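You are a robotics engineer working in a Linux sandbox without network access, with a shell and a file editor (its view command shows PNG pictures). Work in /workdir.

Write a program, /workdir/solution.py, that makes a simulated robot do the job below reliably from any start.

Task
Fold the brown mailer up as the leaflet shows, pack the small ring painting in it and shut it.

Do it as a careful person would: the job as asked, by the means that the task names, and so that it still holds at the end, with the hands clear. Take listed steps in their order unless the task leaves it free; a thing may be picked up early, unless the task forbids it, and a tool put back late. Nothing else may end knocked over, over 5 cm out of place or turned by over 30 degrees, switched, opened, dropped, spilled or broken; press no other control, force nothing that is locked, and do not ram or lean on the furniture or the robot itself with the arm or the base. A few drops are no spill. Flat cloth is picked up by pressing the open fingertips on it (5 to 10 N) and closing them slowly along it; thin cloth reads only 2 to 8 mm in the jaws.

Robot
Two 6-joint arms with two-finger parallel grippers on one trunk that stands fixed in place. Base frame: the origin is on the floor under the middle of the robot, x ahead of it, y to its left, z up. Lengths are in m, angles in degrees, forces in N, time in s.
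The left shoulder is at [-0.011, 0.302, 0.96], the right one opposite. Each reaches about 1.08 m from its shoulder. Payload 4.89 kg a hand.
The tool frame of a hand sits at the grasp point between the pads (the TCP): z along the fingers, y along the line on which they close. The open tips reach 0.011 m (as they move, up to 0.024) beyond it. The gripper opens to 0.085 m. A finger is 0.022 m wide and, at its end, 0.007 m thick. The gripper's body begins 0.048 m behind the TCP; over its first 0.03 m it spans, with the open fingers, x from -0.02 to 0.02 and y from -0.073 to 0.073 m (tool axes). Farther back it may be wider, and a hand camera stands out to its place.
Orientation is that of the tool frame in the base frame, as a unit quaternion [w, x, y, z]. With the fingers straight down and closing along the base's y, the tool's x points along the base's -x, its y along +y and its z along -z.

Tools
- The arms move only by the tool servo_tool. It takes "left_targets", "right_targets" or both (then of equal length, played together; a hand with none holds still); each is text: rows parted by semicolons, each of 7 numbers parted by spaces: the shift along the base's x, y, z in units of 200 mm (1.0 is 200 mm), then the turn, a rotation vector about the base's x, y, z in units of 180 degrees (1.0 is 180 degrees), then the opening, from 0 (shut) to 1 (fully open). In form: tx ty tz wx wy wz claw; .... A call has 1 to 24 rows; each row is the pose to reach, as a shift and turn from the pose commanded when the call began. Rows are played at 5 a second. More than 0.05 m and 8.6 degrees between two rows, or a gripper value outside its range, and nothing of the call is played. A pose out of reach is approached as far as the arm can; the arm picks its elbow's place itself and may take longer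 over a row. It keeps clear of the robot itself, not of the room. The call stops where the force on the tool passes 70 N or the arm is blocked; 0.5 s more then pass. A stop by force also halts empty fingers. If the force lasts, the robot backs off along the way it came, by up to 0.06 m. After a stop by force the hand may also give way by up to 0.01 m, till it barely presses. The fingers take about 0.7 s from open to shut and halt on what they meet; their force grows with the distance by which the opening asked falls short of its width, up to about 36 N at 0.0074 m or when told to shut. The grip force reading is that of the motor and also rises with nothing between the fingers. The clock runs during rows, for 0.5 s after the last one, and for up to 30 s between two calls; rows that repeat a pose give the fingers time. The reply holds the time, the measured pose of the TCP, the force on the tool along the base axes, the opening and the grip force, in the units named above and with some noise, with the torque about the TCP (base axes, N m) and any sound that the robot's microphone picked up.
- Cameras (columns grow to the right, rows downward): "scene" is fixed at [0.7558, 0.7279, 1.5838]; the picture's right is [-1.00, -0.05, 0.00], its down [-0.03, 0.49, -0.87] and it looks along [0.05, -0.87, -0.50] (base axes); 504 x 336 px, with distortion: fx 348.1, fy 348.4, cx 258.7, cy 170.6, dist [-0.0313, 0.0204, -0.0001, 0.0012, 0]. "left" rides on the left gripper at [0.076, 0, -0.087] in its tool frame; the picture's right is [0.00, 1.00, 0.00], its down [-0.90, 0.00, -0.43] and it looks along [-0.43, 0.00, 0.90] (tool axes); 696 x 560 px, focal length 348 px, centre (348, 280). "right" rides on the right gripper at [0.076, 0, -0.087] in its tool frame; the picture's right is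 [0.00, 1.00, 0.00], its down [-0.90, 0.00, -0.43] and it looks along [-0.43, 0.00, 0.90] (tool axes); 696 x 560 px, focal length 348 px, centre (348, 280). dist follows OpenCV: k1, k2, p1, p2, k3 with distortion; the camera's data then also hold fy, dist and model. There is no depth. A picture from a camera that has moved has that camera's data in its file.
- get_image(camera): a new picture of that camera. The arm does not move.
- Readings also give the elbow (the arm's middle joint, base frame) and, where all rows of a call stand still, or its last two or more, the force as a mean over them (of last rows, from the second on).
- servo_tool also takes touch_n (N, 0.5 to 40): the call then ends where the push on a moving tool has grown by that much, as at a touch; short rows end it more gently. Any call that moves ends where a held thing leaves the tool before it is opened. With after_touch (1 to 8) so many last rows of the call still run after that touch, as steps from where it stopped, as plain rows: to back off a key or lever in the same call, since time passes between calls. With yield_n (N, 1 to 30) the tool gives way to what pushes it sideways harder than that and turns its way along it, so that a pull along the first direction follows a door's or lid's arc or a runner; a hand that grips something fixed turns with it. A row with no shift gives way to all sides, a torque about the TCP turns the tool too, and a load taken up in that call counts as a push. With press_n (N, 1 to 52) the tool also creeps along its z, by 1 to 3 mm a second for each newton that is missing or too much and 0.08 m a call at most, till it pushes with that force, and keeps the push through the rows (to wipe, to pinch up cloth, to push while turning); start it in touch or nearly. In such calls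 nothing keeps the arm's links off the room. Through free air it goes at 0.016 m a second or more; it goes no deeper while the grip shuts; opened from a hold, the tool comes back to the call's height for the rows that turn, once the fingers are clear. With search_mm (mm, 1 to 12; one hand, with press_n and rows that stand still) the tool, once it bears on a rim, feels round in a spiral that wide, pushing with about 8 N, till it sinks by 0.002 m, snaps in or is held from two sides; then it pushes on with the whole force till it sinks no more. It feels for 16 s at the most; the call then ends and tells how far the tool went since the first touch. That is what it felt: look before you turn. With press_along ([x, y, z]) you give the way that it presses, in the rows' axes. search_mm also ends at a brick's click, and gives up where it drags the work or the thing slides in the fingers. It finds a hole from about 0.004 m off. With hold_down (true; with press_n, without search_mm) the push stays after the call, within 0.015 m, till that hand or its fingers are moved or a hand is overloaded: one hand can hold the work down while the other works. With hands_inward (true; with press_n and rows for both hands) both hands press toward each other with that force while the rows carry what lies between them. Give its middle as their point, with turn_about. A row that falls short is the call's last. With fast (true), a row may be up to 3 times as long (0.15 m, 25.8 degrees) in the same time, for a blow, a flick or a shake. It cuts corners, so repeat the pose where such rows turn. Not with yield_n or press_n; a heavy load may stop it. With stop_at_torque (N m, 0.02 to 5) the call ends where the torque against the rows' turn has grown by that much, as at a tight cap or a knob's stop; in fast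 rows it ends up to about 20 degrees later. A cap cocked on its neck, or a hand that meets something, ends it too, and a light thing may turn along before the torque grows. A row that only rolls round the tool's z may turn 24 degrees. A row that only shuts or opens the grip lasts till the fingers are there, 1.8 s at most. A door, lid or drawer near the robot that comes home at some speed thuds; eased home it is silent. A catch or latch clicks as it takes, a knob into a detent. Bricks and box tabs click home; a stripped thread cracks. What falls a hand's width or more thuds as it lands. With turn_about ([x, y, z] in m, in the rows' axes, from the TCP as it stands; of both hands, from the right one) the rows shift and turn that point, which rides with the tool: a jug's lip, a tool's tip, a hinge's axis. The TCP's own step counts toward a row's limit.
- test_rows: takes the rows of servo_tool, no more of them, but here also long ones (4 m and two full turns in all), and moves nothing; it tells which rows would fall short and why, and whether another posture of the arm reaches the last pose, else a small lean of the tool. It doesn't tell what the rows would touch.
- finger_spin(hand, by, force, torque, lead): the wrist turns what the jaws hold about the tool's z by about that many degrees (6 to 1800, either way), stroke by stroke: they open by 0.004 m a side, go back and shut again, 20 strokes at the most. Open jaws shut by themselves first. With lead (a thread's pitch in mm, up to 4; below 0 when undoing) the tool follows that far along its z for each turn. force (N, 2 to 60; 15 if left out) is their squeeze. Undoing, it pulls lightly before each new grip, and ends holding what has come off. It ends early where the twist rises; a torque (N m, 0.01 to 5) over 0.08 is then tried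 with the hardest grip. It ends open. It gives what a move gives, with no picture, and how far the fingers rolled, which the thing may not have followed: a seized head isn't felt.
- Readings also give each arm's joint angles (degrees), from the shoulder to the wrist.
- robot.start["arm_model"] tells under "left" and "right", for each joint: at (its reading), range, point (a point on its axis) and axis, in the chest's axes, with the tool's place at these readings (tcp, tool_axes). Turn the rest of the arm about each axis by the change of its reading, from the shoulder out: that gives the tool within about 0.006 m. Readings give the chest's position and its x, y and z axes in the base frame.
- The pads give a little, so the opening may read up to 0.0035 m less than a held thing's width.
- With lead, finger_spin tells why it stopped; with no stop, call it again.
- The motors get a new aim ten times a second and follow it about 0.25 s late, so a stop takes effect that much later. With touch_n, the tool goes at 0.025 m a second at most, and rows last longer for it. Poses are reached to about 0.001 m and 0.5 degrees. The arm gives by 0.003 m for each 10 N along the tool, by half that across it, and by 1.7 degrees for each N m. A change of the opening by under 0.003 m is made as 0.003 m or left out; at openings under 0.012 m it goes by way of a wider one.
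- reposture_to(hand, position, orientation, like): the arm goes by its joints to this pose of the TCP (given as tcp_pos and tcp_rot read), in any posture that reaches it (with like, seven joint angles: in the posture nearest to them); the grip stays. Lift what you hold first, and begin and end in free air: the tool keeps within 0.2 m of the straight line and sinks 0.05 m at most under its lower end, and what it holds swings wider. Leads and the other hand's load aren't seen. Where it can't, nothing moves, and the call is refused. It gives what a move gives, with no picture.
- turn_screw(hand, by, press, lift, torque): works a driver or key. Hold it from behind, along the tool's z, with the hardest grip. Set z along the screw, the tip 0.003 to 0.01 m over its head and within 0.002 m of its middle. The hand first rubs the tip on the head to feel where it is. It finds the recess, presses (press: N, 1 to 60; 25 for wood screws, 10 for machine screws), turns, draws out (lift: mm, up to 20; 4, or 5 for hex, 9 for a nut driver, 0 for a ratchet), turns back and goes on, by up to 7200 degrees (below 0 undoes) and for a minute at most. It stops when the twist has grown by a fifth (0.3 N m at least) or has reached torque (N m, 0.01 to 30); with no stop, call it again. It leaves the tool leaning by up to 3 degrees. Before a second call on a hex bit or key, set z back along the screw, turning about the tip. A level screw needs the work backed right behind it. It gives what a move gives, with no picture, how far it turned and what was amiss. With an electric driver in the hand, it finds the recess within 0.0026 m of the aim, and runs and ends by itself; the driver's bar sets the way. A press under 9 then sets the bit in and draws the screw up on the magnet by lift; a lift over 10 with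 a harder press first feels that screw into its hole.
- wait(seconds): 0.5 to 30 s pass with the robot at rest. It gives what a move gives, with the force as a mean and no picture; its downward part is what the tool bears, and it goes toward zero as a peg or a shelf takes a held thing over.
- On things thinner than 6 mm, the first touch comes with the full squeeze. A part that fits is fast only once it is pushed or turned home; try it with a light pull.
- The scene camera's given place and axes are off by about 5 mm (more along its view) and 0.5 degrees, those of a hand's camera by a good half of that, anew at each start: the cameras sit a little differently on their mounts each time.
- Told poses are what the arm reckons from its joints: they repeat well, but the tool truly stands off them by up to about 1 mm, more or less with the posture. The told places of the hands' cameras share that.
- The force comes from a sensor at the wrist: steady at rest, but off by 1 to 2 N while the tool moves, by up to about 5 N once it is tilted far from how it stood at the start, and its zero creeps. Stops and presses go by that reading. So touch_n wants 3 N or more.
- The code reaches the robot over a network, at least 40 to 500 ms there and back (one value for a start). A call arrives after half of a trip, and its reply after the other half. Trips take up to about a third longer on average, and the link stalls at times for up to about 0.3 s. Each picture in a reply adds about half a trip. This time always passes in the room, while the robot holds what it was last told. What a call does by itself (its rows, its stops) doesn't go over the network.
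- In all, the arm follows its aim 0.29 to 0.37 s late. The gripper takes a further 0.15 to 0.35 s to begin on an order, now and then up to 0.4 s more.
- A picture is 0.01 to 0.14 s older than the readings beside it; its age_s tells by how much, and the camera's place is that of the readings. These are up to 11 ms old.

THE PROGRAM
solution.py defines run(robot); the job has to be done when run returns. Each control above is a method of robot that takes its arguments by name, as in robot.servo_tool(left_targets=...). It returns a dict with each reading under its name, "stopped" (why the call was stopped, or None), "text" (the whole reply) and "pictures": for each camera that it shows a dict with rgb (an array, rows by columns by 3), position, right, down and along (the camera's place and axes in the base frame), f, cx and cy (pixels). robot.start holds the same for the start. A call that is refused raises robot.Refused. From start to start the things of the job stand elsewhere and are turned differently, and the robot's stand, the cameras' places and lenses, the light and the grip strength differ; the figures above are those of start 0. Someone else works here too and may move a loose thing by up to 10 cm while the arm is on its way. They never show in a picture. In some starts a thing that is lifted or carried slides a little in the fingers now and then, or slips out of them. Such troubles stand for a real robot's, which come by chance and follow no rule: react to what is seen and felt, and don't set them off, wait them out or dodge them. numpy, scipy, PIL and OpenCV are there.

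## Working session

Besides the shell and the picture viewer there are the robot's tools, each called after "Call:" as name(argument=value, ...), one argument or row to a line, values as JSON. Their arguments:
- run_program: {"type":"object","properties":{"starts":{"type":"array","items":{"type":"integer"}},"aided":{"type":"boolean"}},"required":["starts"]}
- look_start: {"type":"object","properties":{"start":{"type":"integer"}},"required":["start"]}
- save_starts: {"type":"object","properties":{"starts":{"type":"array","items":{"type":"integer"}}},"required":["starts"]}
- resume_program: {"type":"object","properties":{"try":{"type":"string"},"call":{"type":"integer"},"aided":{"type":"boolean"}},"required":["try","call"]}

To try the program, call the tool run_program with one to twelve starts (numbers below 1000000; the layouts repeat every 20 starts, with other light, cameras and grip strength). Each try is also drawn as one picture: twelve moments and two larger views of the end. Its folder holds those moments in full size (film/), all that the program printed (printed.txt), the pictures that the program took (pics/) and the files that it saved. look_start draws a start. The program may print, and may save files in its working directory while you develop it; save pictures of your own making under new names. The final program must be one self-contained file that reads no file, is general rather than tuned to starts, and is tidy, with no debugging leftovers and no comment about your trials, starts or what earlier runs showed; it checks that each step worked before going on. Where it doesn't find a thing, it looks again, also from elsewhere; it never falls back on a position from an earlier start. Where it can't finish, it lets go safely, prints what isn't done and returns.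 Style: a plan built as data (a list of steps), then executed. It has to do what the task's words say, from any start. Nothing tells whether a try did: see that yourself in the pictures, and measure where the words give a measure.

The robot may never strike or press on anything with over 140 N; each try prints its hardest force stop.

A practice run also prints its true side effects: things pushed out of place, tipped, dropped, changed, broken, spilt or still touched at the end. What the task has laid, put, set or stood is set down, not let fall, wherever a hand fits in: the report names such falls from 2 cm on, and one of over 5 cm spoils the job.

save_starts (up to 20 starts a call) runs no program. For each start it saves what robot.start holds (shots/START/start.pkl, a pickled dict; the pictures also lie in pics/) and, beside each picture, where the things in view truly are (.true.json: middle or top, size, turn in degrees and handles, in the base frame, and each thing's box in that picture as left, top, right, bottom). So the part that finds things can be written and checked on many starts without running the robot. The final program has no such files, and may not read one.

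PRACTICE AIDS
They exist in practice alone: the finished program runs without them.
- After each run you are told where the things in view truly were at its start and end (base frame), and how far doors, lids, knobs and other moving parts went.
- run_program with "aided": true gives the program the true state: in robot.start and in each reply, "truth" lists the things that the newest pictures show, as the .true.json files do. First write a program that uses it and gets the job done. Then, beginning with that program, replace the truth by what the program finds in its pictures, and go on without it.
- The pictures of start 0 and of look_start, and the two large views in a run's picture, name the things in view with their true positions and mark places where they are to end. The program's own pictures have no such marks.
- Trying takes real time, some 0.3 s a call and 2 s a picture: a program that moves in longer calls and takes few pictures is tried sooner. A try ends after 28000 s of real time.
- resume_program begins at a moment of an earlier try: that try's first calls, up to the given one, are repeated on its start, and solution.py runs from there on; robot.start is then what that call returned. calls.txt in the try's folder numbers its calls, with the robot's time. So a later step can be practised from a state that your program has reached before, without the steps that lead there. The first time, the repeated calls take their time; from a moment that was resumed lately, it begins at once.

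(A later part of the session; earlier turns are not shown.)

```bash
cd /workdir && wc -l src/* && cat src/70_moving.py
```

```text
   97 src/10_geo.py
  340 src/20_rig.py
   95 src/30_model.py
  429 src/40_sight.py
  189 src/50_poses.py
  100 src/60_job.py
  279 src/70_moving.py
  254 src/80_skills.py
  110 src/90_plan.py
 1893 total


# ---------------------------------------------------------------- finding things and moving the mailer about

WORK_DEPTH = 70.0   # mm from the counter's edge to the mailer's middle: a finger then fits under its near side
PRESSED_TIP = 2.2   # mm above the counter that a fingertip reads when it presses on the flat card
DRAG_LEAD = 1.24    # the fingertips creep on the card, so they go this much farther than it is to go
SPOTS = [("front", (45, -88)), ("front", (116, -85)), ("base", (182, -28)), ("base", (182, 28)),
         ("back", (120, 86)), ("lid", (103, 190)), ("flap", (45, 256)), ("flap", (0, 256))]


def glimpse_blank(job):
    """The first sight of the blank and the counter's edge; the hand turns and tips till it has both."""
    hand, view = job.right, View(job.robot.start["pictures"]["right"], job.right)
    start = hand.pose
    for tip, turn in ((0, 0), (20, 0), (20, 45), (20, -45), (35, 0), (0, 0)):
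        if tip or turn or hand.pose is not start:
            hand.move((start[0], turning(UP, turn) @ turning([0, -1, 0], tip) @ start[1], FULL_OPEN), settle=1)
            view = job.picture()
        hand.brown = card_tint(view)
        state, share = find_blank(view)
        job.room.edge = find_counter_edge([view], MM * state["z"], job.left.arm.base) if share > 0.6 else None
        if job.edge:
            return job.note_mailer(state)
    raise Trouble("no flat mailer is to be seen on the counter")


def adjust_camera(job, height=None):
    """Correct the camera's mount so that all first views agree on the blank, at this height if it is known."""
    views, state = job.first_views
    spreads = dict(x=20, y=20, yaw=5, **({"z": 20} if height is None else {}))
    state, share = MAILER.fit([(view, card_evidence(view, job.edge)) for view in views],
                              state if height is None else {**state, "z": height / MM}, spreads, job.right.mount)
    if share < 0.7:
        raise Trouble("the pictures disagree on where the mailer lies")
    above = [view for view in views if job.edge.to_local(view.told_place)[1] > -30] or views
    edge = find_counter_edge(above, MM * state["z"], job.left.arm.base, job.edge) or job.edge
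    job.room.edge = Frame([*edge.origin[:2], MM * state["z"]], edge.yaw)
    job.first_views = views, state


def survey(job):
    """Look the counter over, from several sides."""
    job.right.mount[:] = 0
    if job.box is None:
        glimpse_blank(job)
    else:
        job.look()
    middle = job.box.to_base(BLANK_MIDDLE)
    views = [job.view_of(middle + MM * along * job.edge.u, azimuth)
             for along, azimuth in ((0, 0), (200, -90), (-220, -90), (0, -180))]
    job.first_views = views, state_of(job.box, {})
    adjust_camera(job)
    job.note_mailer(job.first_views[1])
    job.ground = Ground(job.edge, *job.first_views)
    painting, share = find_painting(views, job.edge)
    job.painting = painting if share > 0.05 else None
    job.look_for_painting()


def close_in(job, hand, ready, stand_off, thing="mailer"):
    """Go to the pose along the fingers, after a last glance at the thing."""
    hand.travel(backed(ready, stand_off), settle=1)
    job.confirm(thing)
    hand.approach(ready)


def shut_on(hand, thickness):
    hand.grip(0)
    if abs(hand.width - thickness) > 0.5 + thickness / 4:
        raise Trouble(f"the {hand.name} hand's fingers did not find what they were to hold")


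def take_hold(job, hand, pose, opening, stand_off, thing="mailer"):
    close_in(job, hand, opened(pose, opening), stand_off, thing)
    shut_on(hand, CARD if thing == "mailer" else PAINTING_THICKNESS)


def let_go(hand, opening, way):
    """Open the fingers and draw them back."""
    hand.grip(opening)
    hand.move(backed(hand.pose, way))


def press_floor(job, above, force):
    """The right hand's shut fingers go to the card and press; `above` gives their pose for a height."""
    hand = job.right
    hand.travel(above(150), settle=1)
    job.confirm()
    hand.move(above(75))
    hand.approach(above(14))
    hand.touch(above(-6), 5)
    hand.press(force, hold=True)
    if hand.force[2] < force / 2 or abs(job.box.to_local(hand.tip)[2] - CARD) > 9:
        raise Trouble("the right hand did not come to bear on the card")


def drag_blank(job):
    """Press on the flat blank and draw it to the counter's edge. The press also tells the counter's height."""
    hand, box = job.right, job.box
    station = job.edge.to_local(folding_station(job).to_base(BLANK_MIDDLE))[0]
    way = min((job.edge.at(station + along, WORK_DEPTH) - box.to_base(BLANK_MIDDLE) for along in range(-120, 161, 20)),
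              key=lambda way: np.linalg.norm(way) / MM / 4 + crowding(
                  job, [Frame(box.origin + part * way, box.yaw) for part in np.linspace(0, 1, 8)]))
    spot = max(itertools.product((-40, 0, 40), (0, 30, 90)), key=lambda spot: -abs(job.edge.to_local(
        box.at(*spot) + way)[1] - WORK_DEPTH) - abs(spot[0]) - abs(spot[1] - 30))
    axes = max((tool_axes(dipping(job.edge.v, pitch), heading(job.edge.yaw + side))
                for pitch in (90, 80) for side in (-90, -45, -135, 0)),
               key=lambda axes: min(AMPLE_ROOM, hand.room_at(
                   [tip_pose(box.at(*spot, height), axes) for height in (150, 0)], job.left.joints)))
    press_floor(job, lambda height: tip_pose(box.at(*spot, height), axes), 17)
    height = hand.tip[2]
    hand.press(17, moved(hand.pose, DRAG_LEAD * way), hold=True)
    height = min(height, hand.tip[2]) - MM * PRESSED_TIP
    hand.rise(20)
    if not job.height_felt:
        adjust_camera(job, height)
        job.height_felt = True
    job.note_mailer(state_of(Frame([*(box.origin + way)[:2], job.edge.origin[2]], box.yaw), job.folds))
    hand.move(moved(hand.pose, 0.07 * UP))


def crowding(job, frames, folds=None):
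    """A cost for how near the mailer comes to other things in these places."""
    points = card_points(job.folds if folds is None else folds)
    short = [max(0.0, 25 - job.ground.gap(frame.to_base(points))) for frame in frames]
    return 5 * (max(short) + np.mean(short))


def course(job, goal, turn, middle, via=None):
    """The mailer's places on its way to the goal. It turns about its point `middle`: at `via`, or as it goes."""
    stops = [(job.box.to_base(middle), 0)] + ([] if via is None else [(via, 0), (via, turn)])
    stops += [(goal.to_base(middle), turn)]
    frames = [job.box]
    for (first, turned), (last, to_turn) in zip(stops, stops[1:]):
        count = int(np.ceil(max(np.linalg.norm(last - first) / 0.02, abs(to_turn - turned) / 7)))
        frames += [Frame(first + part * (last - first), job.box.yaw + turned + part * (to_turn - turned)).shifted(
            -middle[0], -middle[1]) for part in np.arange(1, count + 1) / max(count, 1)]
    return frames


def blank_grips(job, frames):
    """Ways for the left hand to pinch the overhanging blank, each with its poses for as long as it overhangs."""
    for (panel, (u, v)), side, way, camera in itertools.product(SPOTS, (1, -1), range(0, 360, 15), (1, -1)):
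        overhanging = itertools.takewhile(lambda frame: job.edge.to_local(frame.at(side * u, v))[1] < -22
                                          and abs(wrap(frame.yaw + way - job.edge.yaw - 90)) < 55, frames)
        yield [pinch(frame, panel, {}, (side * u, v), way, camera, lift=0.7) for frame in overhanging]


def wall_grips(job, frames):
    """Ways for the right hand to carry the box along by its front wall."""
    for (u, way), camera in itertools.product(((0, 90), (20, 110), (-20, 70)), (1, -1)):
        yield [pinch(frame, "front", job.folds, (u, -84), way, camera, lift=0.5) for frame in frames]


def clear_of_card(job, pose):
    centres = pose[0] + MM * GRIPPER_BALLS[:, :3] @ pose[1].T
    return (distance.cdist(centres, job.room.things["mailer"]).min(axis=1) / MM - GRIPPER_BALLS[:, 3]).min() > 14


def stroke(job, goal):
    """Slide the mailer toward the goal, as far as one grip takes it."""
    hand, grips, middle, stand_off = ((job.left, blank_grips, BLANK_MIDDLE, 80) if job.flat else
                                      (job.right, wall_grips, np.zeros(3), 55))
    turn, along = wrap(goal.yaw - job.box.yaw), job.edge.to_local(goal.to_base(middle))[0]
    vias = [None] + [job.edge.at(along + u, depth) for u in range(-120, 161, 20)
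                     for depth in ([WORK_DEPTH] if job.flat else [WORK_DEPTH, 50, 130])]
    courses = [course(job, goal, way, middle, via) for via in vias for way in (turn, turn - np.sign(turn) * 360)]
    for frames in sorted(courses, key=lambda frames: 3 * len(frames) + crowding(job, frames))[:12]:
        best = (0, -np.inf, None)
        for poses in sorted((poses for poses in grips(job, frames) if poses[1:] and clear_of_card(job, poses[0])),
                            key=len, reverse=True):
            if len(poses) < best[0] or best[:2] >= (len(poses), AMPLE_ROOM):
                break
            rooms = np.minimum.accumulate([
                min(AMPLE_ROOM, hand.room_at([backed(pose, stand_off), pose, poses[i - (i > 0)]], hand.other.joints))
                for i, pose in enumerate(poses)])
            count = int((rooms > 4).sum())
            best = max(best, (count, rooms[count - 1], poses[:count]), key=lambda option: option[:2])
        if best[0] >= min(4, len(frames)):
            take_hold(job, hand, best[2][0], 32, stand_off)
            hand.move(*best[2][1:])
            job.note_mailer(state_of(frames[best[0] - 1], job.folds))
            return let_go(hand, 30, stand_off)
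    raise Trouble("no grip is found that would move the mailer on")


def bring(job, goal):
    """Slide the mailer about till it is seen at the goal."""
    for _ in range(8):
        miss = job.edge.to_local(job.box.origin) - job.edge.to_local(goal.origin)
        if abs(miss[0]) < 20 and abs(miss[1]) < 8 and abs(wrap(job.box.yaw - goal.yaw)) < 4:
            return
        if job.flat and job.edge.to_local(job.box.to_base(BLANK_MIDDLE))[1] > WORK_DEPTH + 30:
            drag_blank(job)
        else:
            stroke(job, goal)
        job.look()
    raise Trouble("the mailer does not get to where it is needed")


def room_for(job, tasks):
    """The least room that the tasks leave: each is a hand, its poses, and the pose of the other hand meanwhile."""
    room = AMPLE_ROOM + 6
    for hand, poses, other in tasks:
        beside = None if other is None else hand.other.arm.solve(other)
        room = min(room, hand.room_at(poses, beside))
    return room


def worth(room):
    """What room is worth against other costs: the first few degrees count most."""
    return min(10 * room, 100 * room - 180)


def folding_station(job, side=1):
    """Where the tray is folded: at the counter's edge, with this side toward the robot."""
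    def station(along, side):
        return Frame(job.edge.at(along, WORK_DEPTH), job.edge.yaw - 90 * side)

    def merit(along):
        box = station(along, 1)
        tasks = [(job.left, [backed(ear_pinch(box, wall, angle), way) for angle, way in
                             ((0, 70), (0, 0), (70, 0), (WALL_OVERFOLD, 0), (86, 60))], None) for wall in ENDS]
        for near in (1, -1):
            box = station(along, near)
            hold = floor_hold(box, near, CARD)
            tasks += [(job.right, [floor_hold(box, near, 150), hold], None),
                      (job.left, [ear_push(box, near, end, 90) for end in (1, -1)], hold),
                      (job.left, side_raise(box, near)[::8] + side_roll(box, near, (45, 90)), hold)]
        clamp = ear_clamp(box, 1)
        tasks += [(job.right, [backed(clamp, 70), clamp], None),
                  (job.left, ear_draw(box, -1)[::5] + side_squeeze(box, -1)[:1], clamp)]
        return (worth(room_for(job, tasks)) - crowding(job, [station(along, 1)], {})
                - crowding(job, [Frame(box.origin, yaw) for yaw in range(0, 360, 20)], UPRIGHT) / 3)

    if "folding" not in job.stations:
        here = job.edge.to_local(job.box.origin)[0]
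        job.stations["folding"] = max(here + np.arange(-300, 301, 20), key=lambda u: merit(u) - abs(u - here) / 20)
    return station(job.stations["folding"], side)


def turned_station(job):
    return folding_station(job, -1)


def packing_station(job):
    """Where the painting is put in: well on the counter, with the lid behind the box and so out of the way."""
    def merit(box):
        packing = 2 * best_pick(job, picks, box).merit() if picks else 0
        along, depth, _ = job.edge.to_local(box.origin)
        return packing - crowding(job, [box]) - abs(along - job.stations["folding"] - 60) / 10 + depth / 10

    if "packing" not in job.stations:
        picks = painting_picks(job)
        places = itertools.product(range(-100, 221, 40), (100, 140), (0, -30))
        job.stations["packing"] = max((Frame(job.edge.at(job.stations["folding"] + along, depth), job.edge.yaw + turn)
                                       for along, depth, turn in places), key=merit)
    return job.stations["packing"]


def closing_station(job):
    """Where the box is shut: there both hands reach its lid."""
    def merit(box):
        flap = [flap_pinch(box, 0, 0), flap_pinch(box, -18, 104)]
        tasks = [(job.right, flap, None), (job.left, [backed(tray_hold(box), 60), tray_hold(box)], None),
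                 (job.right, lid_tuck(box)[::2], None)]
        for side in (1, -1):
            holder, hold = job.left if side > 0 else job.right, lid_hold(box, side)
            tasks += [(holder, [backed(hold, 80), hold], None),
                      (holder.other, [wing_push(box, side, 0, 50), wing_push(box, side, WING_OVERFOLD)], hold)]
        return (worth(room_for(job, tasks)) - crowding(job, [box]) - abs(wrap(box.yaw - job.edge.yaw - 60)) / 3
                + job.edge.to_local(box.origin)[1] - np.linalg.norm(box.origin - job.box.origin) / MM / 50)

    if "closing" not in job.stations:
        places = itertools.product(range(-120, 211, 30), (WORK_DEPTH, 50), range(30, 91, 15))
        job.stations["closing"] = max((Frame(job.edge.at(job.stations["folding"] + along, depth), job.edge.yaw + turn)
                                       for along, depth, turn in places), key=merit)
    return job.stations["closing"]
```

```bash
cd /workdir && cat src/60_job.py
```

```text
# ---------------------------------------------------------------- what the robot knows

class Job:
    """The hands, and what the right hand's camera has shown of the mailer, the painting and the counter."""

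    def __init__(self, robot):
        self.robot, self.room = robot, Room()
        self.left, self.right = Hand(robot, "left", self.room), Hand(robot, "right", self.room)
        self.left.other, self.right.other = self.right, self.left
        self.box, self.folds, self.locked, self.painting = None, {}, {}, None
        self.ground, self.first_views, self.height_felt = None, None, False
        self.stations = {}
        self.wary = True    # whether to glance at a thing before a hand closes in on it

    @property
    def edge(self):
        return self.room.edge

    @property
    def flat(self):
        return self.folds.get("front", 0) < 45

    def note_mailer(self, state):
        self.box, self.folds = frame_of(state), {name: state[name] for name in PANELS if state.get(name, 0) > 8}
        self.room.things["mailer"] = self.box.to_base(card_points(self.folds))

    def note_painting(self, state):
        self.painting = state
        self.room.things["painting"] = PAINTING.rim(state)[0][::3]

    def packed(self):
        return np.abs(self.box.to_local(frame_of(self.painting).origin)[:2]).max() < BASE_V + 10

    def picture(self):
        return View(self.robot.get_image(camera="right")["pictures"]["right"], self.right)

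    def view_of(self, target, azimuth=-90, span=430, slants=(18, 30, 42)):
        """A picture of the target, from as near to this azimuth (from the counter's edge) as the arm gets."""
        for turn, slant, more in sorted(itertools.product(range(-120, 121, 15), slants, (0, 100, 200)),
                                        key=lambda option: abs(option[0]) + 3 * option[1] + option[2]):
            pose = vantage(target, self.edge.yaw + azimuth + turn, slant, span + more)
            if self.right.room_at([pose], self.left.joints, in_air=True) > 5 and self.right.route(pose):
                self.right.travel(pose, settle=1)
                self.left.busy = self.right.busy = False
                return self.picture()
        raise Trouble("the right hand's camera cannot get a view")

    def beside_painting(self, view):
        """The view without the part in which a painting that stands in the box hides the card."""
        if self.painting and self.painting["lean"] > 45 and self.packed():
            view = copy.copy(view)
            view.seen = view.seen & (cv2.dilate(PAINTING.mask(view, self.painting), np.ones((15, 15), np.uint8)) == 0)
        return view, card_evidence(view, self.edge)

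    def recognise(self, view, hoped):
        """Note the mailer as the picture shows it, with or without the folds `hoped` for; tell whether it does."""
        for turns in ((0,), range(-60, 61, 20)):
            state, share = find_mailer(*self.beside_painting(view), state_of(self.box, self.folds),
                                       hoped, self.locked, turns)
            if share > 0.55:
                self.note_mailer(state)
                return True
        return False

    def look(self, hoped=None):
        """Find the mailer anew, from elsewhere and farther off if need be; return the picture that shows it."""
        middle = self.room.things["mailer"].mean(axis=0)
        for azimuth, span in ((-90, 430), (-45, 430), (-135, 430), (-90, 560)):
            view = self.view_of(middle, azimuth, span)
            if self.recognise(view, hoped or {}):
                return view
        raise Trouble("the mailer is not to be seen")

    def look_for_painting(self):
        """Find the painting outside the box, near where it was last or else along the counter."""
        here = self.edge.to_local(self.box.origin)[0]
        spots = [painting_pose(self.painting)[0]] if self.painting else []
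        for spot in spots + [self.edge.at(here + along, 150) for along in (-250, -500, 0, 300, 550)]:
            for _ in range(3):
                state, share = find_painting([self.view_of(spot, azimuth, 380) for azimuth in (-90, 0)], self.edge)
                if share < 0.1:
                    break
                aim, spot = spot, painting_pose(state)[0]
                if share > 0.28 and np.linalg.norm(spot - aim) < 0.09:
                    return self.note_painting(state)
        raise Trouble("the painting is not to be seen")

    def confirm(self, thing="mailer"):
        """Glance at the thing before a hand closes in: it has to lie where it was seen."""
        if not self.wary:
            return
        view = self.picture()
        if thing == "painting" and not self.packed():
            share = agreement(view, painting_evidence(view, self.edge), PAINTING, self.painting)
        else:
            share = agreement(*self.beside_painting(view), MAILER, state_of(self.box, self.folds))
        if share < 0.25:
            raise Trouble(f"the {thing} is no longer where it was")
```

```bash
cd /workdir && cat src/80_skills.py src/90_plan.py
```

```text
# ---------------------------------------------------------------- folding, packing and shutting

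OVERHANG_DEPTH = 16.0   # mm from the counter's edge to the middle of a painting that is to be pinched there


class Pick(namedtuple("Pick", "hand tilt grip room awkwardness poses", defaults=((),))):
    """A way to take the painting and, by its `poses`, to stand it in the box."""

    def merit(self):
        return worth(self.room) / 3 - self.awkwardness


def fold_wall(job, wall):
    """The left hand takes the wall by its ear, bends it well past upright and eases it back."""
    hand, box, start = job.left, job.box, job.folds.get(wall, 0.0)
    take_hold(job, hand, ear_pinch(box, wall, start), 36, 70)
    hand.move(*[ear_pinch(box, wall, angle) for angle in np.linspace(start, WALL_OVERFOLD, 20)[1:]])
    hand.dwell()
    hand.move(*[ear_pinch(box, wall, angle) for angle in np.linspace(WALL_OVERFOLD, 90, 9)[1:]])
    hand.grip(25)
    hand.move(backed(hand.pose, 60), moved(backed(hand.pose, 60), 0.05 * box.u))


def hold_floor(job, side):
    box = job.box
    press_floor(job, lambda height: floor_hold(box, side, height), 20)


def leave_floor(job):
    job.right.rise(15)
    job.right.move(moved(job.right.pose, 0.13 * UP))


def fold_ears(job, side):
    """The right hand holds the floor down; the left one sweeps both ears of this side into the box."""
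    hand, box = job.left, job.box
    outward = MM * side * box.u
    hold_floor(job, side)
    for end in (1, -1):
        start = ear_push(box, side, end, 0, gap=16)
        arc = [ear_push(box, side, end, angle) for angle in np.linspace(0, EAR_OVERFOLD, 14)]
        hand.travel(moved(start, 60 * outward))
        hand.move(start, *arc)
        hand.dwell()
        hand.move(moved(arc[-1], 125 * outward))
    hand.move(moved(hand.pose, 50 * outward))
    leave_floor(job)


def hold_walls(job, side):
    """Walls that lean outward would lift their ears into the side wall's way.

    So the left hand draws the walls upright by the near ears, and the right hand clamps the far ones.
    """
    hand, clamp = job.left, opened(ear_clamp(job.box, -side), 46)
    above, ready, *draw = ear_draw(job.box, side)
    job.right.travel(backed(clamp, 75))
    hand.travel(above)
    close_in(job, job.right, clamp, 75)
    hand.approach(ready)
    for pose in draw:
        hand.move(pose, shift=0.006, settle=1)
    shut_on(job.right, CARD)
    hand.move(moved(hand.pose, 0.06 * UP))


def lock_side(job, side):
    """From above it, squeeze the double wall and press its tabs into the floor; tell whether they click home."""
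    hand, box = job.left, job.box
    hand.move(side_pose(box, side, 95, 17, 90, 45), shift=0.008)
    hand.sounds = ""
    hand.move(*side_squeeze(box, side), settle=5)
    if hand.width > 16:
        raise Trouble("the inner wall did not go down into the box")
    hand.grip(30)
    hand.move(side_pose(box, side, 105, 70, 90, 30), side_pose(box, side, 87, 66, 90), settle=3)
    hand.touch(side_pose(box, side, 87, 50, 90), 5)
    hand.press(22)
    hand.rise(30)
    return "click" in hand.sounds


def roll_side(job, side):
    """The left hand raises the side wall, rolls it over the ears and locks it."""
    hand, box = job.left, job.box
    first = not job.locked
    (hold_walls if first else hold_floor)(job, side)
    ready, *raising = side_raise(box, side, 100 if job.folds.get(("outer", side), 0) < 15 else 50)
    hand.travel(ready, settle=3)
    hand.move(*raising)
    hand.move(*side_roll(box, side, range(0, 61, 6)))
    hand.move(*side_roll(box, side, range(66, 91, 6)))
    for _ in range(3):
        if lock_side(job, side):
            job.locked |= side_wall(side)
            break
        hand.move(side_pose(box, side, 100, 75, 90, 50), settle=5)
    hand.move(side_pose(box, side, 230, 100, 70))
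    if first:
        let_go(job.right, 30, 90)
    else:
        leave_floor(job)


def painting_picks(job):
    """The ways to take the painting, the handiest first. A grip that is askew would turn the holder."""
    middle, axes = painting_pose(job.painting)
    ups = [up for up in (axes[:, 1], -axes[:, 1]) if up[2] > -0.5]
    skews = range(-24, 25, 4) if job.painting["lean"] > 45 else [0]
    picks = []
    for hand, tilt, along, up, skew in itertools.product((job.right, job.left), range(20, 81, 10),
                                                         (axes[:, 0], -axes[:, 0]), ups, skews):
        grip = painting_grip(middle, turning(up, skew) @ along, up, tilt, min(FULL_OPEN, 50 + 1.5 * abs(skew)))
        fingers = finger_balls(grip[2])
        room = min(AMPLE_ROOM, hand.room_at([backed(grip, 70), grip, moved(grip, 0.06 * UP)]),
                   job.room.gap_to_counter(grip[0] + MM * fingers[:, :3] @ grip[1].T, fingers[:, 3]))
        if room > 1:
            picks.append(Pick(hand, tilt, grip, room, skew ** 2 / 12 + abs(tilt - 40) / 8 + 2 * (hand is job.left)))
    return sorted(picks, key=Pick.merit, reverse=True)


def best_pick(job, picks, box):
    """The best of these ways with the box at this place: the arm has to pass its lid and to reach into it."""
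    card, laying, best = box.to_base(card_points(job.folds)), laying_side(job, box)[0], None
    for pick, side in itertools.product(picks, (1, -1)):
        if best and best.merit() >= pick.merit():
            break
        hand, poses = pick.hand, standing_poses(box, side, pick.tilt)
        room = min(pick.room, laying, hand.room_at(poses + [backed(poses[-1], 90)]),
                   hand.gap_to(card, [backed(pick.grip, 70), pick.grip]) / 3)
        swing = np.abs(hand.arm.solve(poses[0]) - hand.arm.solve(pick.grip)).max() if room > 0 else 0
        option = pick._replace(room=room, awkwardness=pick.awkwardness + swing / 15, poses=poses)
        best = max(best or option, option, key=Pick.merit)
    return best


def draw_painting(job):
    """Lying flat, the painting is too wide for the fingers: two fingertips draw it till it overhangs the edge."""
    edge, rim = job.edge, job.edge.to_local(PAINTING.rim(job.painting)[0])
    along, depth, _ = edge.to_local(painting_pose(job.painting)[0])
    behind = rim[np.abs(np.abs(rim[:, 0] - along) - 28) < 6, 1].max() + PAD_HALF_WIDTH

    def stroke_with(pitch, camera):
        return [tip_pose(edge.at(along, v, height), tool_axes(dipping(edge.v, pitch), camera * edge.v), 50)
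                for v, height in ((behind + 20, 90), (behind + 20, 7), (behind - depth + OVERHANG_DEPTH, 7))]

    hand, poses = max(((hand, stroke_with(pitch, camera)) for hand in (job.right, job.left)
                       for pitch in (90, 75, 60) for camera in (-1, 1)),
                      key=lambda option: min(AMPLE_ROOM, option[0].room_at(option[1])))
    hand.travel(poses[0])
    hand.approach(poses[1])
    hand.move(poses[2], shift=0.012)
    clear = moved(hand.pose, 0.008 * edge.v)
    hand.move(clear, moved(clear, 0.12 * UP))


def laying_side(job, box):
    """The room, and the side that the right hand's camera is best turned away from, to lay the painting down."""
    return max((min(AMPLE_ROOM + 6, job.right.room_at(laying_poses(box, side) + painting_descent(box, side)[::3])), side)
               for side in (1, -1))


def stand_painting(job):
    """Take the painting from its holder, or from where it has slipped to, and stand it against the front wall."""
    job.look_for_painting()
    for _ in range(4):
        if job.painting["lean"] > 45 or job.edge.to_local(painting_pose(job.painting)[0])[1] < OVERHANG_DEPTH + 6:
            break
        draw_painting(job)
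        job.look_for_painting()
    box, picks = job.box, painting_picks(job)
    if not picks or best_pick(job, picks, box).room < 1:
        del job.stations["packing"]
        raise Trouble("the painting cannot be brought to the box where that stands")
    hand, _, grip, _, _, (over, low, down) = best_pick(job, picks, box)
    take_hold(job, hand, grip, grip[2], 70, "painting")
    corners = (job.room.things.pop("painting")[::6] - grip[0]) @ grip[1] / MM
    hand.load = np.c_[corners, np.full(len(corners), 6.0)]
    hand.move(moved(hand.pose, 0.03 * UP), shift=0.01)
    hand.move(moved(hand.pose, 0.03 * UP))
    hand.travel(over)
    hand.move(low)
    hand.touch(down, 3)
    hand.load = hand.load[:0]
    job.note_painting(leaning_painting(box))
    let_go(hand, 34, 90)
    if hand is job.left:
        hand.move(moved(hand.pose, -0.12 * job.edge.v))


def lay_painting(job):
    """Lay the leaning painting flat on the box's floor."""
    if job.painting["lean"] < 45:
        return
    hand, box = job.right, job.box
    side = laying_side(job, box)[1]
    middle, axes = painting_pose(job.painting)
    _, *carry, down = laying_poses(box, side)
    take_hold(job, hand, painting_grip(middle, side * box.u, axes[:, 1], 0), 40, 70, "painting")
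    hand.move(*carry, shift=0.02)
    hand.touch(down, 3)
    if hand.width < PAINTING_THICKNESS / 2:
        raise Trouble("the painting has slipped from the fingers")
    for pose in painting_descent(box, side):
        hand.move(pose, settle=1)
    clear = moved(hand.pose, -0.006 * box.v)
    hand.move(clear, moved(clear, 0.12 * UP))


def fold_wing(job, side):
    """One hand holds the lid while the other sweeps this wing in."""
    box = job.box
    holder, pusher = (job.left, job.right) if side > 0 else (job.right, job.left)
    start = wing_push(box, side, 0, gap=12)
    beside = moved(start, 0.045 * side * box.u)
    pusher.travel(moved(beside, -0.07 * box.v))
    take_hold(job, holder, lid_hold(box, side), 40, 80)
    pusher.move(beside, start, *[wing_push(box, side, angle) for angle in np.linspace(0, WING_OVERFOLD, 14)])
    pusher.dwell()
    out = wing_push(box, side, 75, gap=25)
    pusher.move(wing_push(box, side, 110), wing_push(box, side, 75), out, moved(out, 0.06 * side * box.u))
    let_go(holder, 40, 80)
    job.left.move(moved(job.left.pose, -0.1 * job.edge.v))


def fold_flap(job):
    """The left hand holds the tray while the right one bends the flap over the lid's edge."""
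    hand, box, start = job.right, job.box, job.folds.get("flap", 0.0)
    hand.travel(backed(opened(flap_pinch(box, 0, start), 36), 70))
    take_hold(job, job.left, tray_hold(box), 24, 60)
    take_hold(job, hand, flap_pinch(box, 0, start), 36, 70)
    hand.move(*[flap_pinch(box, -18 * min(1, 1.5 * part), start + (104 - start) * part)
                for part in np.arange(1, 15) / 14], settle=6)
    hand.move(flap_pinch(box, -9, 80), flap_pinch(box, 0, 58))
    let_go(hand, 30, 60)
    let_go(job.left, 24, 60)
    job.left.move(moved(job.left.pose, -0.1 * box.u))


def shut_lid(job):
    """Tuck the flap in behind the front wall and press the lid home."""
    hand, box, start = job.right, job.box, job.folds.get("lid", 0.0)
    ready, first, *rest = lid_tuck(box, start) if start < 60 else [lid_press(box, lid) for lid in (45, 62)]
    hand.travel(ready, settle=1)
    job.confirm()
    hand.approach(first)
    for pose in rest:
        hand.move(pose, shift=0.012, settle=1)
    hand.touch(moved(lid_press(box, 90), -0.004 * UP), 8)
    hand.press(15)
    hand.rise(8)
    hand.move(moved(hand.pose, 0.08 * UP))


# ---------------------------------------------------------------- checks

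def surveyed(job, _):
    return "painting" in job.room.things


def overhanging(job, _):
    job.look()
    return job.height_felt and job.edge.to_local(job.box.to_base(BLANK_MIDDLE))[1] < WORK_DEPTH + 30


def creased(job, folds):
    """The picture shows these panels at about these angles."""
    job.look(folds)
    return all(abs(job.folds.get(name, 0) - angle) < 20 for name, angle in folds.items())


def locked(job, folds):
    """The wall's tabs have clicked into the floor, and the picture shows the box so."""
    job.look(folds)
    return folds.keys() <= job.locked.keys()


def painting_inside(job, _):
    state = find_packed(job.look(), job.box)
    if state:
        job.note_painting(state)
    return state is not None


def painting_flat(job, _):
    return painting_inside(job, _) and job.painting["lean"] < 45


def lid_down(job, folds):
    """From above a lid that stands ajar looks shut, so the camera also looks across it from behind."""
    if not creased(job, folds):
        return False
    view = job.view_of(job.box.at(0, 0, WALL), job.box.yaw - job.edge.yaw + 135, 380, (42, 54))
    shut, ajar = (MAILER.mask(view, state_of(job.box, {**job.folds, "lid": lid})) for lid in (88, 80))
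    strip = ajar > cv2.dilate(shut, np.ones((3, 3), np.uint8))
    return card_evidence(view, job.edge)[strip].sum() <= 0.4 * strip.sum()


# ---------------------------------------------------------------- the plan

# The mailer is brought to the step's `station`; `folds` are the angles that its panels have once the step is done.
Step = namedtuple("Step", "name station action arguments check folds", defaults=({},))

PLAN = [
    Step("find the mailer and the painting", None, survey, (), surveyed),
    Step("draw the blank to the counter's edge", None, drag_blank, (), overhanging),
    Step("fold the front wall up", folding_station, fold_wall, ("front",), creased, {"front": 82.0}),
    Step("fold the back wall up", folding_station, fold_wall, ("back",), creased, {"back": 80.0}),
    Step("fold the first two ears in", folding_station, fold_ears, (1,), creased, ears(1)),
    Step("fold the other two ears in", turned_station, fold_ears, (-1,), creased, ears(-1)),
    Step("roll the first side wall over and lock it", turned_station, roll_side, (-1,), locked, side_wall(-1)),
    Step("roll the other side wall over and lock it", folding_station, roll_side, (1,), locked, side_wall(1)),
    Step("stand the painting in the box", packing_station, stand_painting, (), painting_inside),
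    Step("lay the painting flat", None, lay_painting, (), painting_flat),
    Step("fold one wing of the lid in", closing_station, fold_wing, (1,), creased, {("wing", 1): 84.0}),
    Step("fold the other wing in", closing_station, fold_wing, (-1,), creased, {("wing", -1): 84.0}),
    Step("fold the flap", closing_station, fold_flap, (), creased, {"flap": 55.0}),
    Step("shut the lid", closing_station, shut_lid, (), lid_down, {"lid": 90.0, "flap": 90.0}),
]
TRIES = 4


def withdraw(job):
    """The hands that are at work set down what they carry, let go and draw back."""
    for hand in (job.left, job.right):
        if hand.busy:
            hand.pose = hand.measured(hand.pose[2])
            if len(hand.load):
                hand.touch(moved(hand.pose, -0.25 * UP), 5)
                hand.load = hand.load[:0]
            hand.grip(min(FULL_OPEN, hand.width + 20))
            hand.play(densify(hand.pose, [backed(hand.pose, 80)]))
            hand.busy = False


def carry_out(job, step):
    """Do the step and see that it worked, trying again if it did not; tell whether it is done."""
    for attempt in range(TRIES):
        job.wary = attempt == 0
        try:
            withdraw(job)
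            if attempt and step.check(job, step.folds):
                return True
            if step.station:
                bring(job, step.station(job))
            step.action(job, *step.arguments)
            if step.check(job, step.folds):
                return True
            print(f"{step.name}: it has not worked")
        except (Trouble, job.robot.Refused) as trouble:
            print(f"{step.name}: {trouble}")
    return False


def run(robot):
    job = Job(robot)
    for number, step in enumerate(PLAN):
        if not carry_out(job, step):
            withdraw(job)
            print("Not done: " + "; ".join(left.name for left in PLAN[number:]))
            return
    print("The mailer is folded, packed and shut.")
```

```bash
cd /workdir && cat src/20_rig.py
```

```text
# ---------------------------------------------------------------- the robot

FULL_OPEN = 85.0        # mm
PAD_HALF_WIDTH = 11.0   # mm
TIP_THICKNESS = 7.0     # mm
CAMERA_PLACE = np.array([0.076, 0.0, -0.087])
CAMERA_TILT = 25.4      # degrees between a hand camera's view and its fingers
ROW_SHIFT = 0.045       # m
ROW_TURN = 7.9          # degrees
ROWS_PER_CALL = 22
OUT_OF_REACH = "out of reach"
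ARM_GAP = 35.0          # mm that the robot keeps between its arms
STAND_CORNER = (96.0, -153.0)   # mm ahead of and above an arm's foot: what the robot keeps free round its stand
DETOURS = [(0, 0), (0, 70), (0, 150), (0, 240), (110, 0), (110, 130), (220, 60), (220, 240)]    # mm outward and up
CARRYING_DETOURS = [(0, 0), (0, 30), (0, 70), (0, 120), (0, 180), (0, 240), (60, 0), (60, 70)]  # a load stays over the counter
AMPLE_ROOM = 9.0        # room is counted in degrees to a joint's limit, or in half the mm to a thing

# Balls that cover an arm: (count, radius) for each link from the foot out, and (x, y, z, radius)
# in the tool's axes for the gripper behind its fingers. Radii and places are in mm.
LINK_BALLS = [(2, 75), (1, 108), (6, 60), (2, 65), (7, 48), (2, 50), (2, 50), (3, 42)]
UPPER_ARM, FOREARM = 3, 11     # the first ball of each
GRIPPER_BALLS = np.array([(0, 45, -60, 22), (0, -45, -60, 22), (0, 0, -68, 22), (48, 0, -98, 18), (78, 0, -96, 20)])
BODY_RADII = np.r_[[radius for count, radius in LINK_BALLS for _ in range(count)], GRIPPER_BALLS[:, 3]]


def tip_reach(opening):
    """How far (mm) the fingertips stand beyond the TCP at this opening (mm)."""
    return np.sqrt(57.5 ** 2 - (opening / 2 - 5.7) ** 2) - 33.0


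def tip_pose(point, axes, opening=0.0):
    """The pose (TCP in m, tool axes, opening in mm) that puts the middle of the fingertips on `point`."""
    return point - MM * tip_reach(opening) * axes[:, 2], axes, opening


def finger_balls(opening):
    half, tip = opening / 2, tip_reach(opening)
    return np.array([(0, side * y, z, radius) for side in (1, -1)
                     for y, z, radius in ((half + 4, tip - 9, 12), (half + 12, tip - 34, 20))])


def moved(pose, shift):
    return pose[0] + shift, pose[1], pose[2]


def opened(pose, opening):
    return pose[0], pose[1], opening


def backed(pose, way):
    """The pose drawn back along the fingers by `way` mm."""
    return moved(pose, -MM * way * pose[1][:, 2])


def densify(start, poses, shift=ROW_SHIFT, turn=ROW_TURN):
    """Rows that lead from `start` through `poses` in steps no longer than given."""
    rows = []
    for pose in poses:
        step, spin = pose[0] - start[0], rotvec(pose[1] @ start[1].T)
        count = int(max(1, np.ceil(np.linalg.norm(step) / shift - 1e-6),
                        np.ceil(np.degrees(np.linalg.norm(spin)) / turn - 1e-6)))
        for part in np.arange(1, count + 1) / count:
            rows.append((start[0] + part * step, from_rotvec(part * spin) @ start[1], pose[2]))
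        start = pose
    return rows


class Arm:
    """Kinematics of one arm, used to choose between ways of doing a move."""

    def __init__(self, model, chest):
        self.used = [i for i, axis in enumerate(model["axis"]) if np.any(axis)]
        self.zero = np.array(model["at"])[self.used]
        self.range = np.array(model["range"])[self.used]
        self.points = np.array(model["point"])[self.used] + chest
        self.axes = np.array([unit(model["axis"][i]) for i in self.used])
        self.tcp = np.array(model["tcp"]) + chest
        self.tool = np.array(model["tool_axes"]).T
        self.base = self.points[0]

    def forward(self, joints):
        """TCP, tool axes, and the point and axis of every joint."""
        turn, shift, points, axes = np.eye(3), np.zeros(3), [], []
        for point, axis, angle in zip(self.points, self.axes, joints - self.zero):
            points.append(turn @ point + shift)
            axes.append(turn @ axis)
            turn = turn @ turning(axis, angle)
            shift = points[-1] - turn @ point
        return turn @ self.tcp + shift, turn @ self.tool, np.array(points), np.array(axes)

    def solve(self, pose):
        """The joint angles that give the pose in the arm's present posture, or None if it is too far."""
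        p, a = self.points, self.axes
        centre = p[4] + a[4] * ((p[5] - p[4]) @ a[4])
        spin = pose[1] @ self.tool.T
        wrist = pose[0] + spin @ (centre - self.tcp) - p[0]
        offset = (centre - p[0]) @ a[1] / np.hypot(wrist[0], wrist[1])
        if abs(offset) >= 1:
            return None
        across = np.sign(cross(centre - p[0], a[1])[2]) * np.degrees(np.arccos(offset))
        pan = angle_about(a[0], a[1], heading(bearing(wrist) + across))
        undo = turning(a[0], -pan)
        wrist, spin = undo @ wrist + p[0], undo @ spin
        pitch = angle_about(a[1], cross(a[1], a[5]), cross(a[1], spin @ a[5]))
        pitched = turning(a[1], pitch)
        yaw = angle_about(a[4], a[5], pitched.T @ spin @ a[5])
        roll = angle_about(a[5], a[4], (pitched @ turning(a[4], yaw)).T @ spin @ a[4])
        upper, fore, span = (v - a[1] * (v @ a[1]) for v in
                             (p[2] - p[1], p[3] - p[2], wrist - pitched @ (centre - p[3]) - p[1]))
        bend = (span @ span - upper @ upper - fore @ fore) / (2 * np.sqrt((upper @ upper) * (fore @ fore)))
        if abs(bend) >= 1:
            return None
        bent = angle_about(a[1], upper, fore)
        elbow = np.sign(bent) * np.degrees(np.arccos(bend)) - bent
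        lift = angle_about(a[1], upper + turning(a[1], elbow) @ fore, span)
        change = [pan, lift, elbow * (a[2] @ a[1]), (pitch - lift - elbow) * (a[3] @ a[1]), yaw, roll]
        middle = self.range.mean(axis=1)
        return middle + wrap(self.zero + change - middle)

    def slack(self, joints):
        """Degrees left to the nearest joint limit or to the wrist's singularity."""
        wrist = min(abs(joints[4]), 180 - abs(joints[4])) - 10
        return min((joints - self.range[:, 0]).min(), (self.range[:, 1] - joints).min(), wrist)

    def body(self, joints):
        """Centres of the balls that cover the arm and its gripper; their radii are BODY_RADII."""
        tcp, tool, p, axes = self.forward(joints)
        elbow = p[2] + axes[2] * ((p[1] - p[2]) @ axes[2])
        chain = np.array([p[0] - 0.15 * UP, p[0], p[1], elbow, p[2], p[3], p[4], p[5], tcp - 0.1 * tool[:, 2]])
        links = [chain[i] + np.outer(np.arange(1, count + 1) / count, chain[i + 1] - chain[i])
                 for i, (count, _) in enumerate(LINK_BALLS)]
        return np.vstack(links + [tcp + MM * GRIPPER_BALLS[:, :3] @ tool.T])

    def gap_to_stand(self, centres, radii):
        ahead, above = np.maximum((centres - self.base)[:, ::2] / MM - STAND_CORNER, 0).T
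        return (np.hypot(ahead, above) - radii).min()


class Room:
    """What the arms keep clear of. The edge's frame has u along the counter's edge and v into it."""

    def __init__(self):
        self.edge = None
        self.things = {}    # name -> points that cover it

    def gap_to_counter(self, centres, radii):
        local = self.edge.to_local(centres)
        return (np.hypot(np.minimum(local[:, 1], 0), np.maximum(local[:, 2], 0)) - radii).min()

    def gap_to_things(self, centres, radii):
        return min([(distance.cdist(centres, points).min(axis=1) / MM - radii).min()
                    for points in self.things.values()], default=np.inf)


class Hand:
    """One arm with its gripper and camera."""

    def __init__(self, robot, name, room):
        self.robot, self.name, self.room, self.other = robot, name, room, None
        self.arm = Arm(robot.start["arm_model"][name], np.array(robot.start["chest position"]))
        self.reply = robot.start
        self.pose = self.home = self.measured(min(FULL_OPEN, self.width))
        self.busy = False               # at work, so that it cannot make way for the other hand
        self.load = np.empty((0, 4))    # balls that cover what is carried, as GRIPPER_BALLS
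        self.sounds = ""
        self.mount, self.brown = np.zeros(6), None  # the camera's error, and the tint of card in it

    def read(self, key):
        return self.reply[f"{self.name}_{key}"]

    def measured(self, opening):
        w, x, y, z = self.read("tcp_rot")
        return np.array(self.read("tcp_pos")), Rotation.from_quat([x, y, z, w]).as_matrix(), opening

    @property
    def width(self):
        return self.read("gripper_width") / MM

    @property
    def tip(self):
        place, axes, _ = self.measured(0)
        return place + MM * tip_reach(self.width) * axes[:, 2]

    @property
    def joints(self):
        return np.array(self.read("joint angles"))[self.arm.used]

    @property
    def force(self):
        return np.array(self.reply.get(f"{self.name}_mean force", self.read("ft_force")))

    def play(self, rows, **options):
        """Play rows, in as many calls as they need; tell why they stopped early, if they did."""
        while rows:
            chunk, rows = rows[:ROWS_PER_CALL], rows[ROWS_PER_CALL:]
            text = ";".join(
                " ".join(f"{x:.5f}" for x in (*(p - self.pose[0]) / 0.2,
                                              *rotvec(axes @ self.pose[1].T) / np.pi, opening / FULL_OPEN))
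                for p, axes, opening in chunk)
            self.reply = self.robot.servo_tool(**{f"{self.name}_targets": text}, **options)
            self.sounds += f" {self.reply.get('heard', '')}"
            why = self.reply["stopped"]
            self.pose = self.measured(chunk[-1][2]) if why or "press_n" in options else chunk[-1]
            if any(OUT_OF_REACH in key for key in self.reply):
                self.pose = self.measured(chunk[-1][2])
                if np.linalg.norm(self.pose[0] - chunk[-1][0]) > 0.012:
                    return OUT_OF_REACH
                rows = densify(self.pose, rows[:1]) + rows[1:]
            if why and "left the tool" in why and not len(self.load):
                # Card that pried the fingers apart has sprung free: nothing was lost.
                row = int(why.split("row")[1].split()[0])
                rows = densify(self.pose, chunk[row - 1:row]) + chunk[row:] + rows
            elif why:
                if "left the tool" in why:
                    self.load = self.load[:0]
                return why
        return None

    def go_home(self):
        if np.linalg.norm(self.pose[0] - self.home[0]) > 0.01:
            self.play(self.route(opened(self.home, self.pose[2])))

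    def clear_way(self, rows):
        """The other arm goes home if it is idle and these rows would come near it."""
        if not self.other.busy and self.room_at(rows, self.other.joints) < min(AMPLE_ROOM, self.room_at(rows)):
            self.other.go_home()

    def move(self, *poses, shift=ROW_SHIFT, settle=0):
        """Go through the poses on straight lines; the move has to run to its end."""
        rows = densify(self.pose, poses, shift)
        self.clear_way(rows)
        why = self.play(rows + rows[-1:] * settle)
        if why:
            raise Trouble(f"the {self.name} hand was stopped ({why})")

    def touch(self, pose, force):
        """Move toward the pose until the tool meets something; tell whether it did."""
        rows = densify(self.pose, [pose])
        self.clear_way(rows)
        return self.play(rows, touch_n=force) is not None

    def approach(self, pose):
        """Go to the pose, giving up at the first touch."""
        if self.touch(pose, 9):
            raise Trouble(f"the {self.name} hand met something on its way")

    def dwell(self):
        """Stay as long as a crease needs to take its set."""
        self.move(self.pose, settle=18)

    def grip(self, opening):
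        """Open or shut the fingers where they are."""
        self.play([opened(self.pose, opening)] * 3)

    def press(self, force, *poses, hold=False):
        """Push down with this force, where the hand is or along the poses."""
        rows = densify(self.pose, poses, shift=0.009) or [self.pose] * 6
        self.play(rows, press_n=force, press_along=[0, 0, -1], hold_down=hold)

    def rise(self, height):
        """Go straight up by `height` mm from a press, and take the aim from where the tool then is."""
        self.move(moved(self.pose, UP * height * MM), settle=1)
        self.pose = self.measured(self.pose[2])

    def room_at(self, poses, beside=None, in_air=False):
        """The least room that the poses leave, with the other arm at the joint angles `beside`, if given.

        In the air the fingers and their load count too, and so do the things on the counter.
        """
        room, last = np.inf, None
        other = None if beside is None else self.other.arm.body(beside)
        for pose in poses:
            joints = self.arm.solve(pose)
            if joints is None or (last is not None and np.abs(joints - last).max() > 150):
                return -np.inf
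            centres, radii, last = self.arm.body(joints), BODY_RADII, joints
            gap = np.inf
            if other is not None:
                gap = (distance.cdist(centres, other) / MM - radii[:, None] - radii).min() - ARM_GAP
            if in_air:
                balls = np.vstack([finger_balls(pose[2]), self.load])
                centres = np.vstack([centres, pose[0] + MM * balls[:, :3] @ pose[1].T])
                radii = np.r_[radii, balls[:, 3]]
                gap = min(gap, self.room.gap_to_things(centres[FOREARM:], radii[FOREARM:]))
            gap = min(gap, self.room.gap_to_counter(centres[UPPER_ARM:], radii[UPPER_ARM:]),
                      self.arm.gap_to_stand(centres[FOREARM:], radii[FOREARM:]))
            room = min(room, self.arm.slack(joints), gap / 2)
        return room

    def gap_to(self, points, poses):
        """The least distance (mm) between these points and the arm, up to the gripper's body, at poses in reach."""
        bodies = [self.arm.body(self.arm.solve(pose)) for pose in poses]
        return min((distance.cdist(centres, points).min(axis=1) / MM - BODY_RADII).min() for centres in bodies)

    def swing(self, start, goal):
        """Rows along the straight line to `goal`, the wrist turning the way its joints allow."""
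        first, last = self.arm.solve(start), self.arm.solve(goal)
        if first is None or last is None:
            return densify(start, [goal])
        count = int(np.abs(last - first).max() // 30) + 1
        return densify(start, [(start[0] + part * (goal[0] - start[0]),
                                self.arm.forward(first + part * (last - first))[1], goal[2])
                               for part in np.arange(1, count) / count] + [goal])

    def route(self, goal):
        """The shortest rows to `goal` through free air that leave ample room, or None if there are none."""
        def room(rows):
            return self.room_at(rows, self.other.joints, in_air=True)

        if self.room_at([goal], self.other.joints) < 0:
            return None
        ends = min(AMPLE_ROOM, room([self.pose]), room([goal])) - 1
        detours = [MM * (up * UP - out * self.room.edge.v) for out, up in
                   (CARRYING_DETOURS if len(self.load) else DETOURS)]
        best, most = None, min(0, ends)
        for first, last in sorted(itertools.product(detours, detours), key=lambda pair: np.abs(pair).sum()):
            start, end = moved(self.pose, first), moved(goal, last)
            rows = densify(self.pose, [start] * int(first.any())) + self.swing(start, end)
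            rows += densify(end, [goal] * int(last.any()))
            left = room(densify(self.pose, rows, shift=0.025))
            if left > most:
                best, most = rows, left
            if most >= ends and best:
                break
        return best

    def travel(self, goal, settle=0):
        """Go to `goal` through free air. If the way is barred, an idle arm and then this one go home first."""
        self.busy = True
        for hand in [None, self] if self.other.busy else [None, self.other, self]:
            if hand:
                hand.go_home()
            rows = self.route(goal)
            why = self.play(rows + rows[-1:] * settle) if rows else OUT_OF_REACH
            if why is None:
                return
            if why != OUT_OF_REACH:
                raise Trouble(f"the {self.name} hand was stopped ({why})")
        raise Trouble(f"the {self.name} arm finds no way to where it is needed")
```

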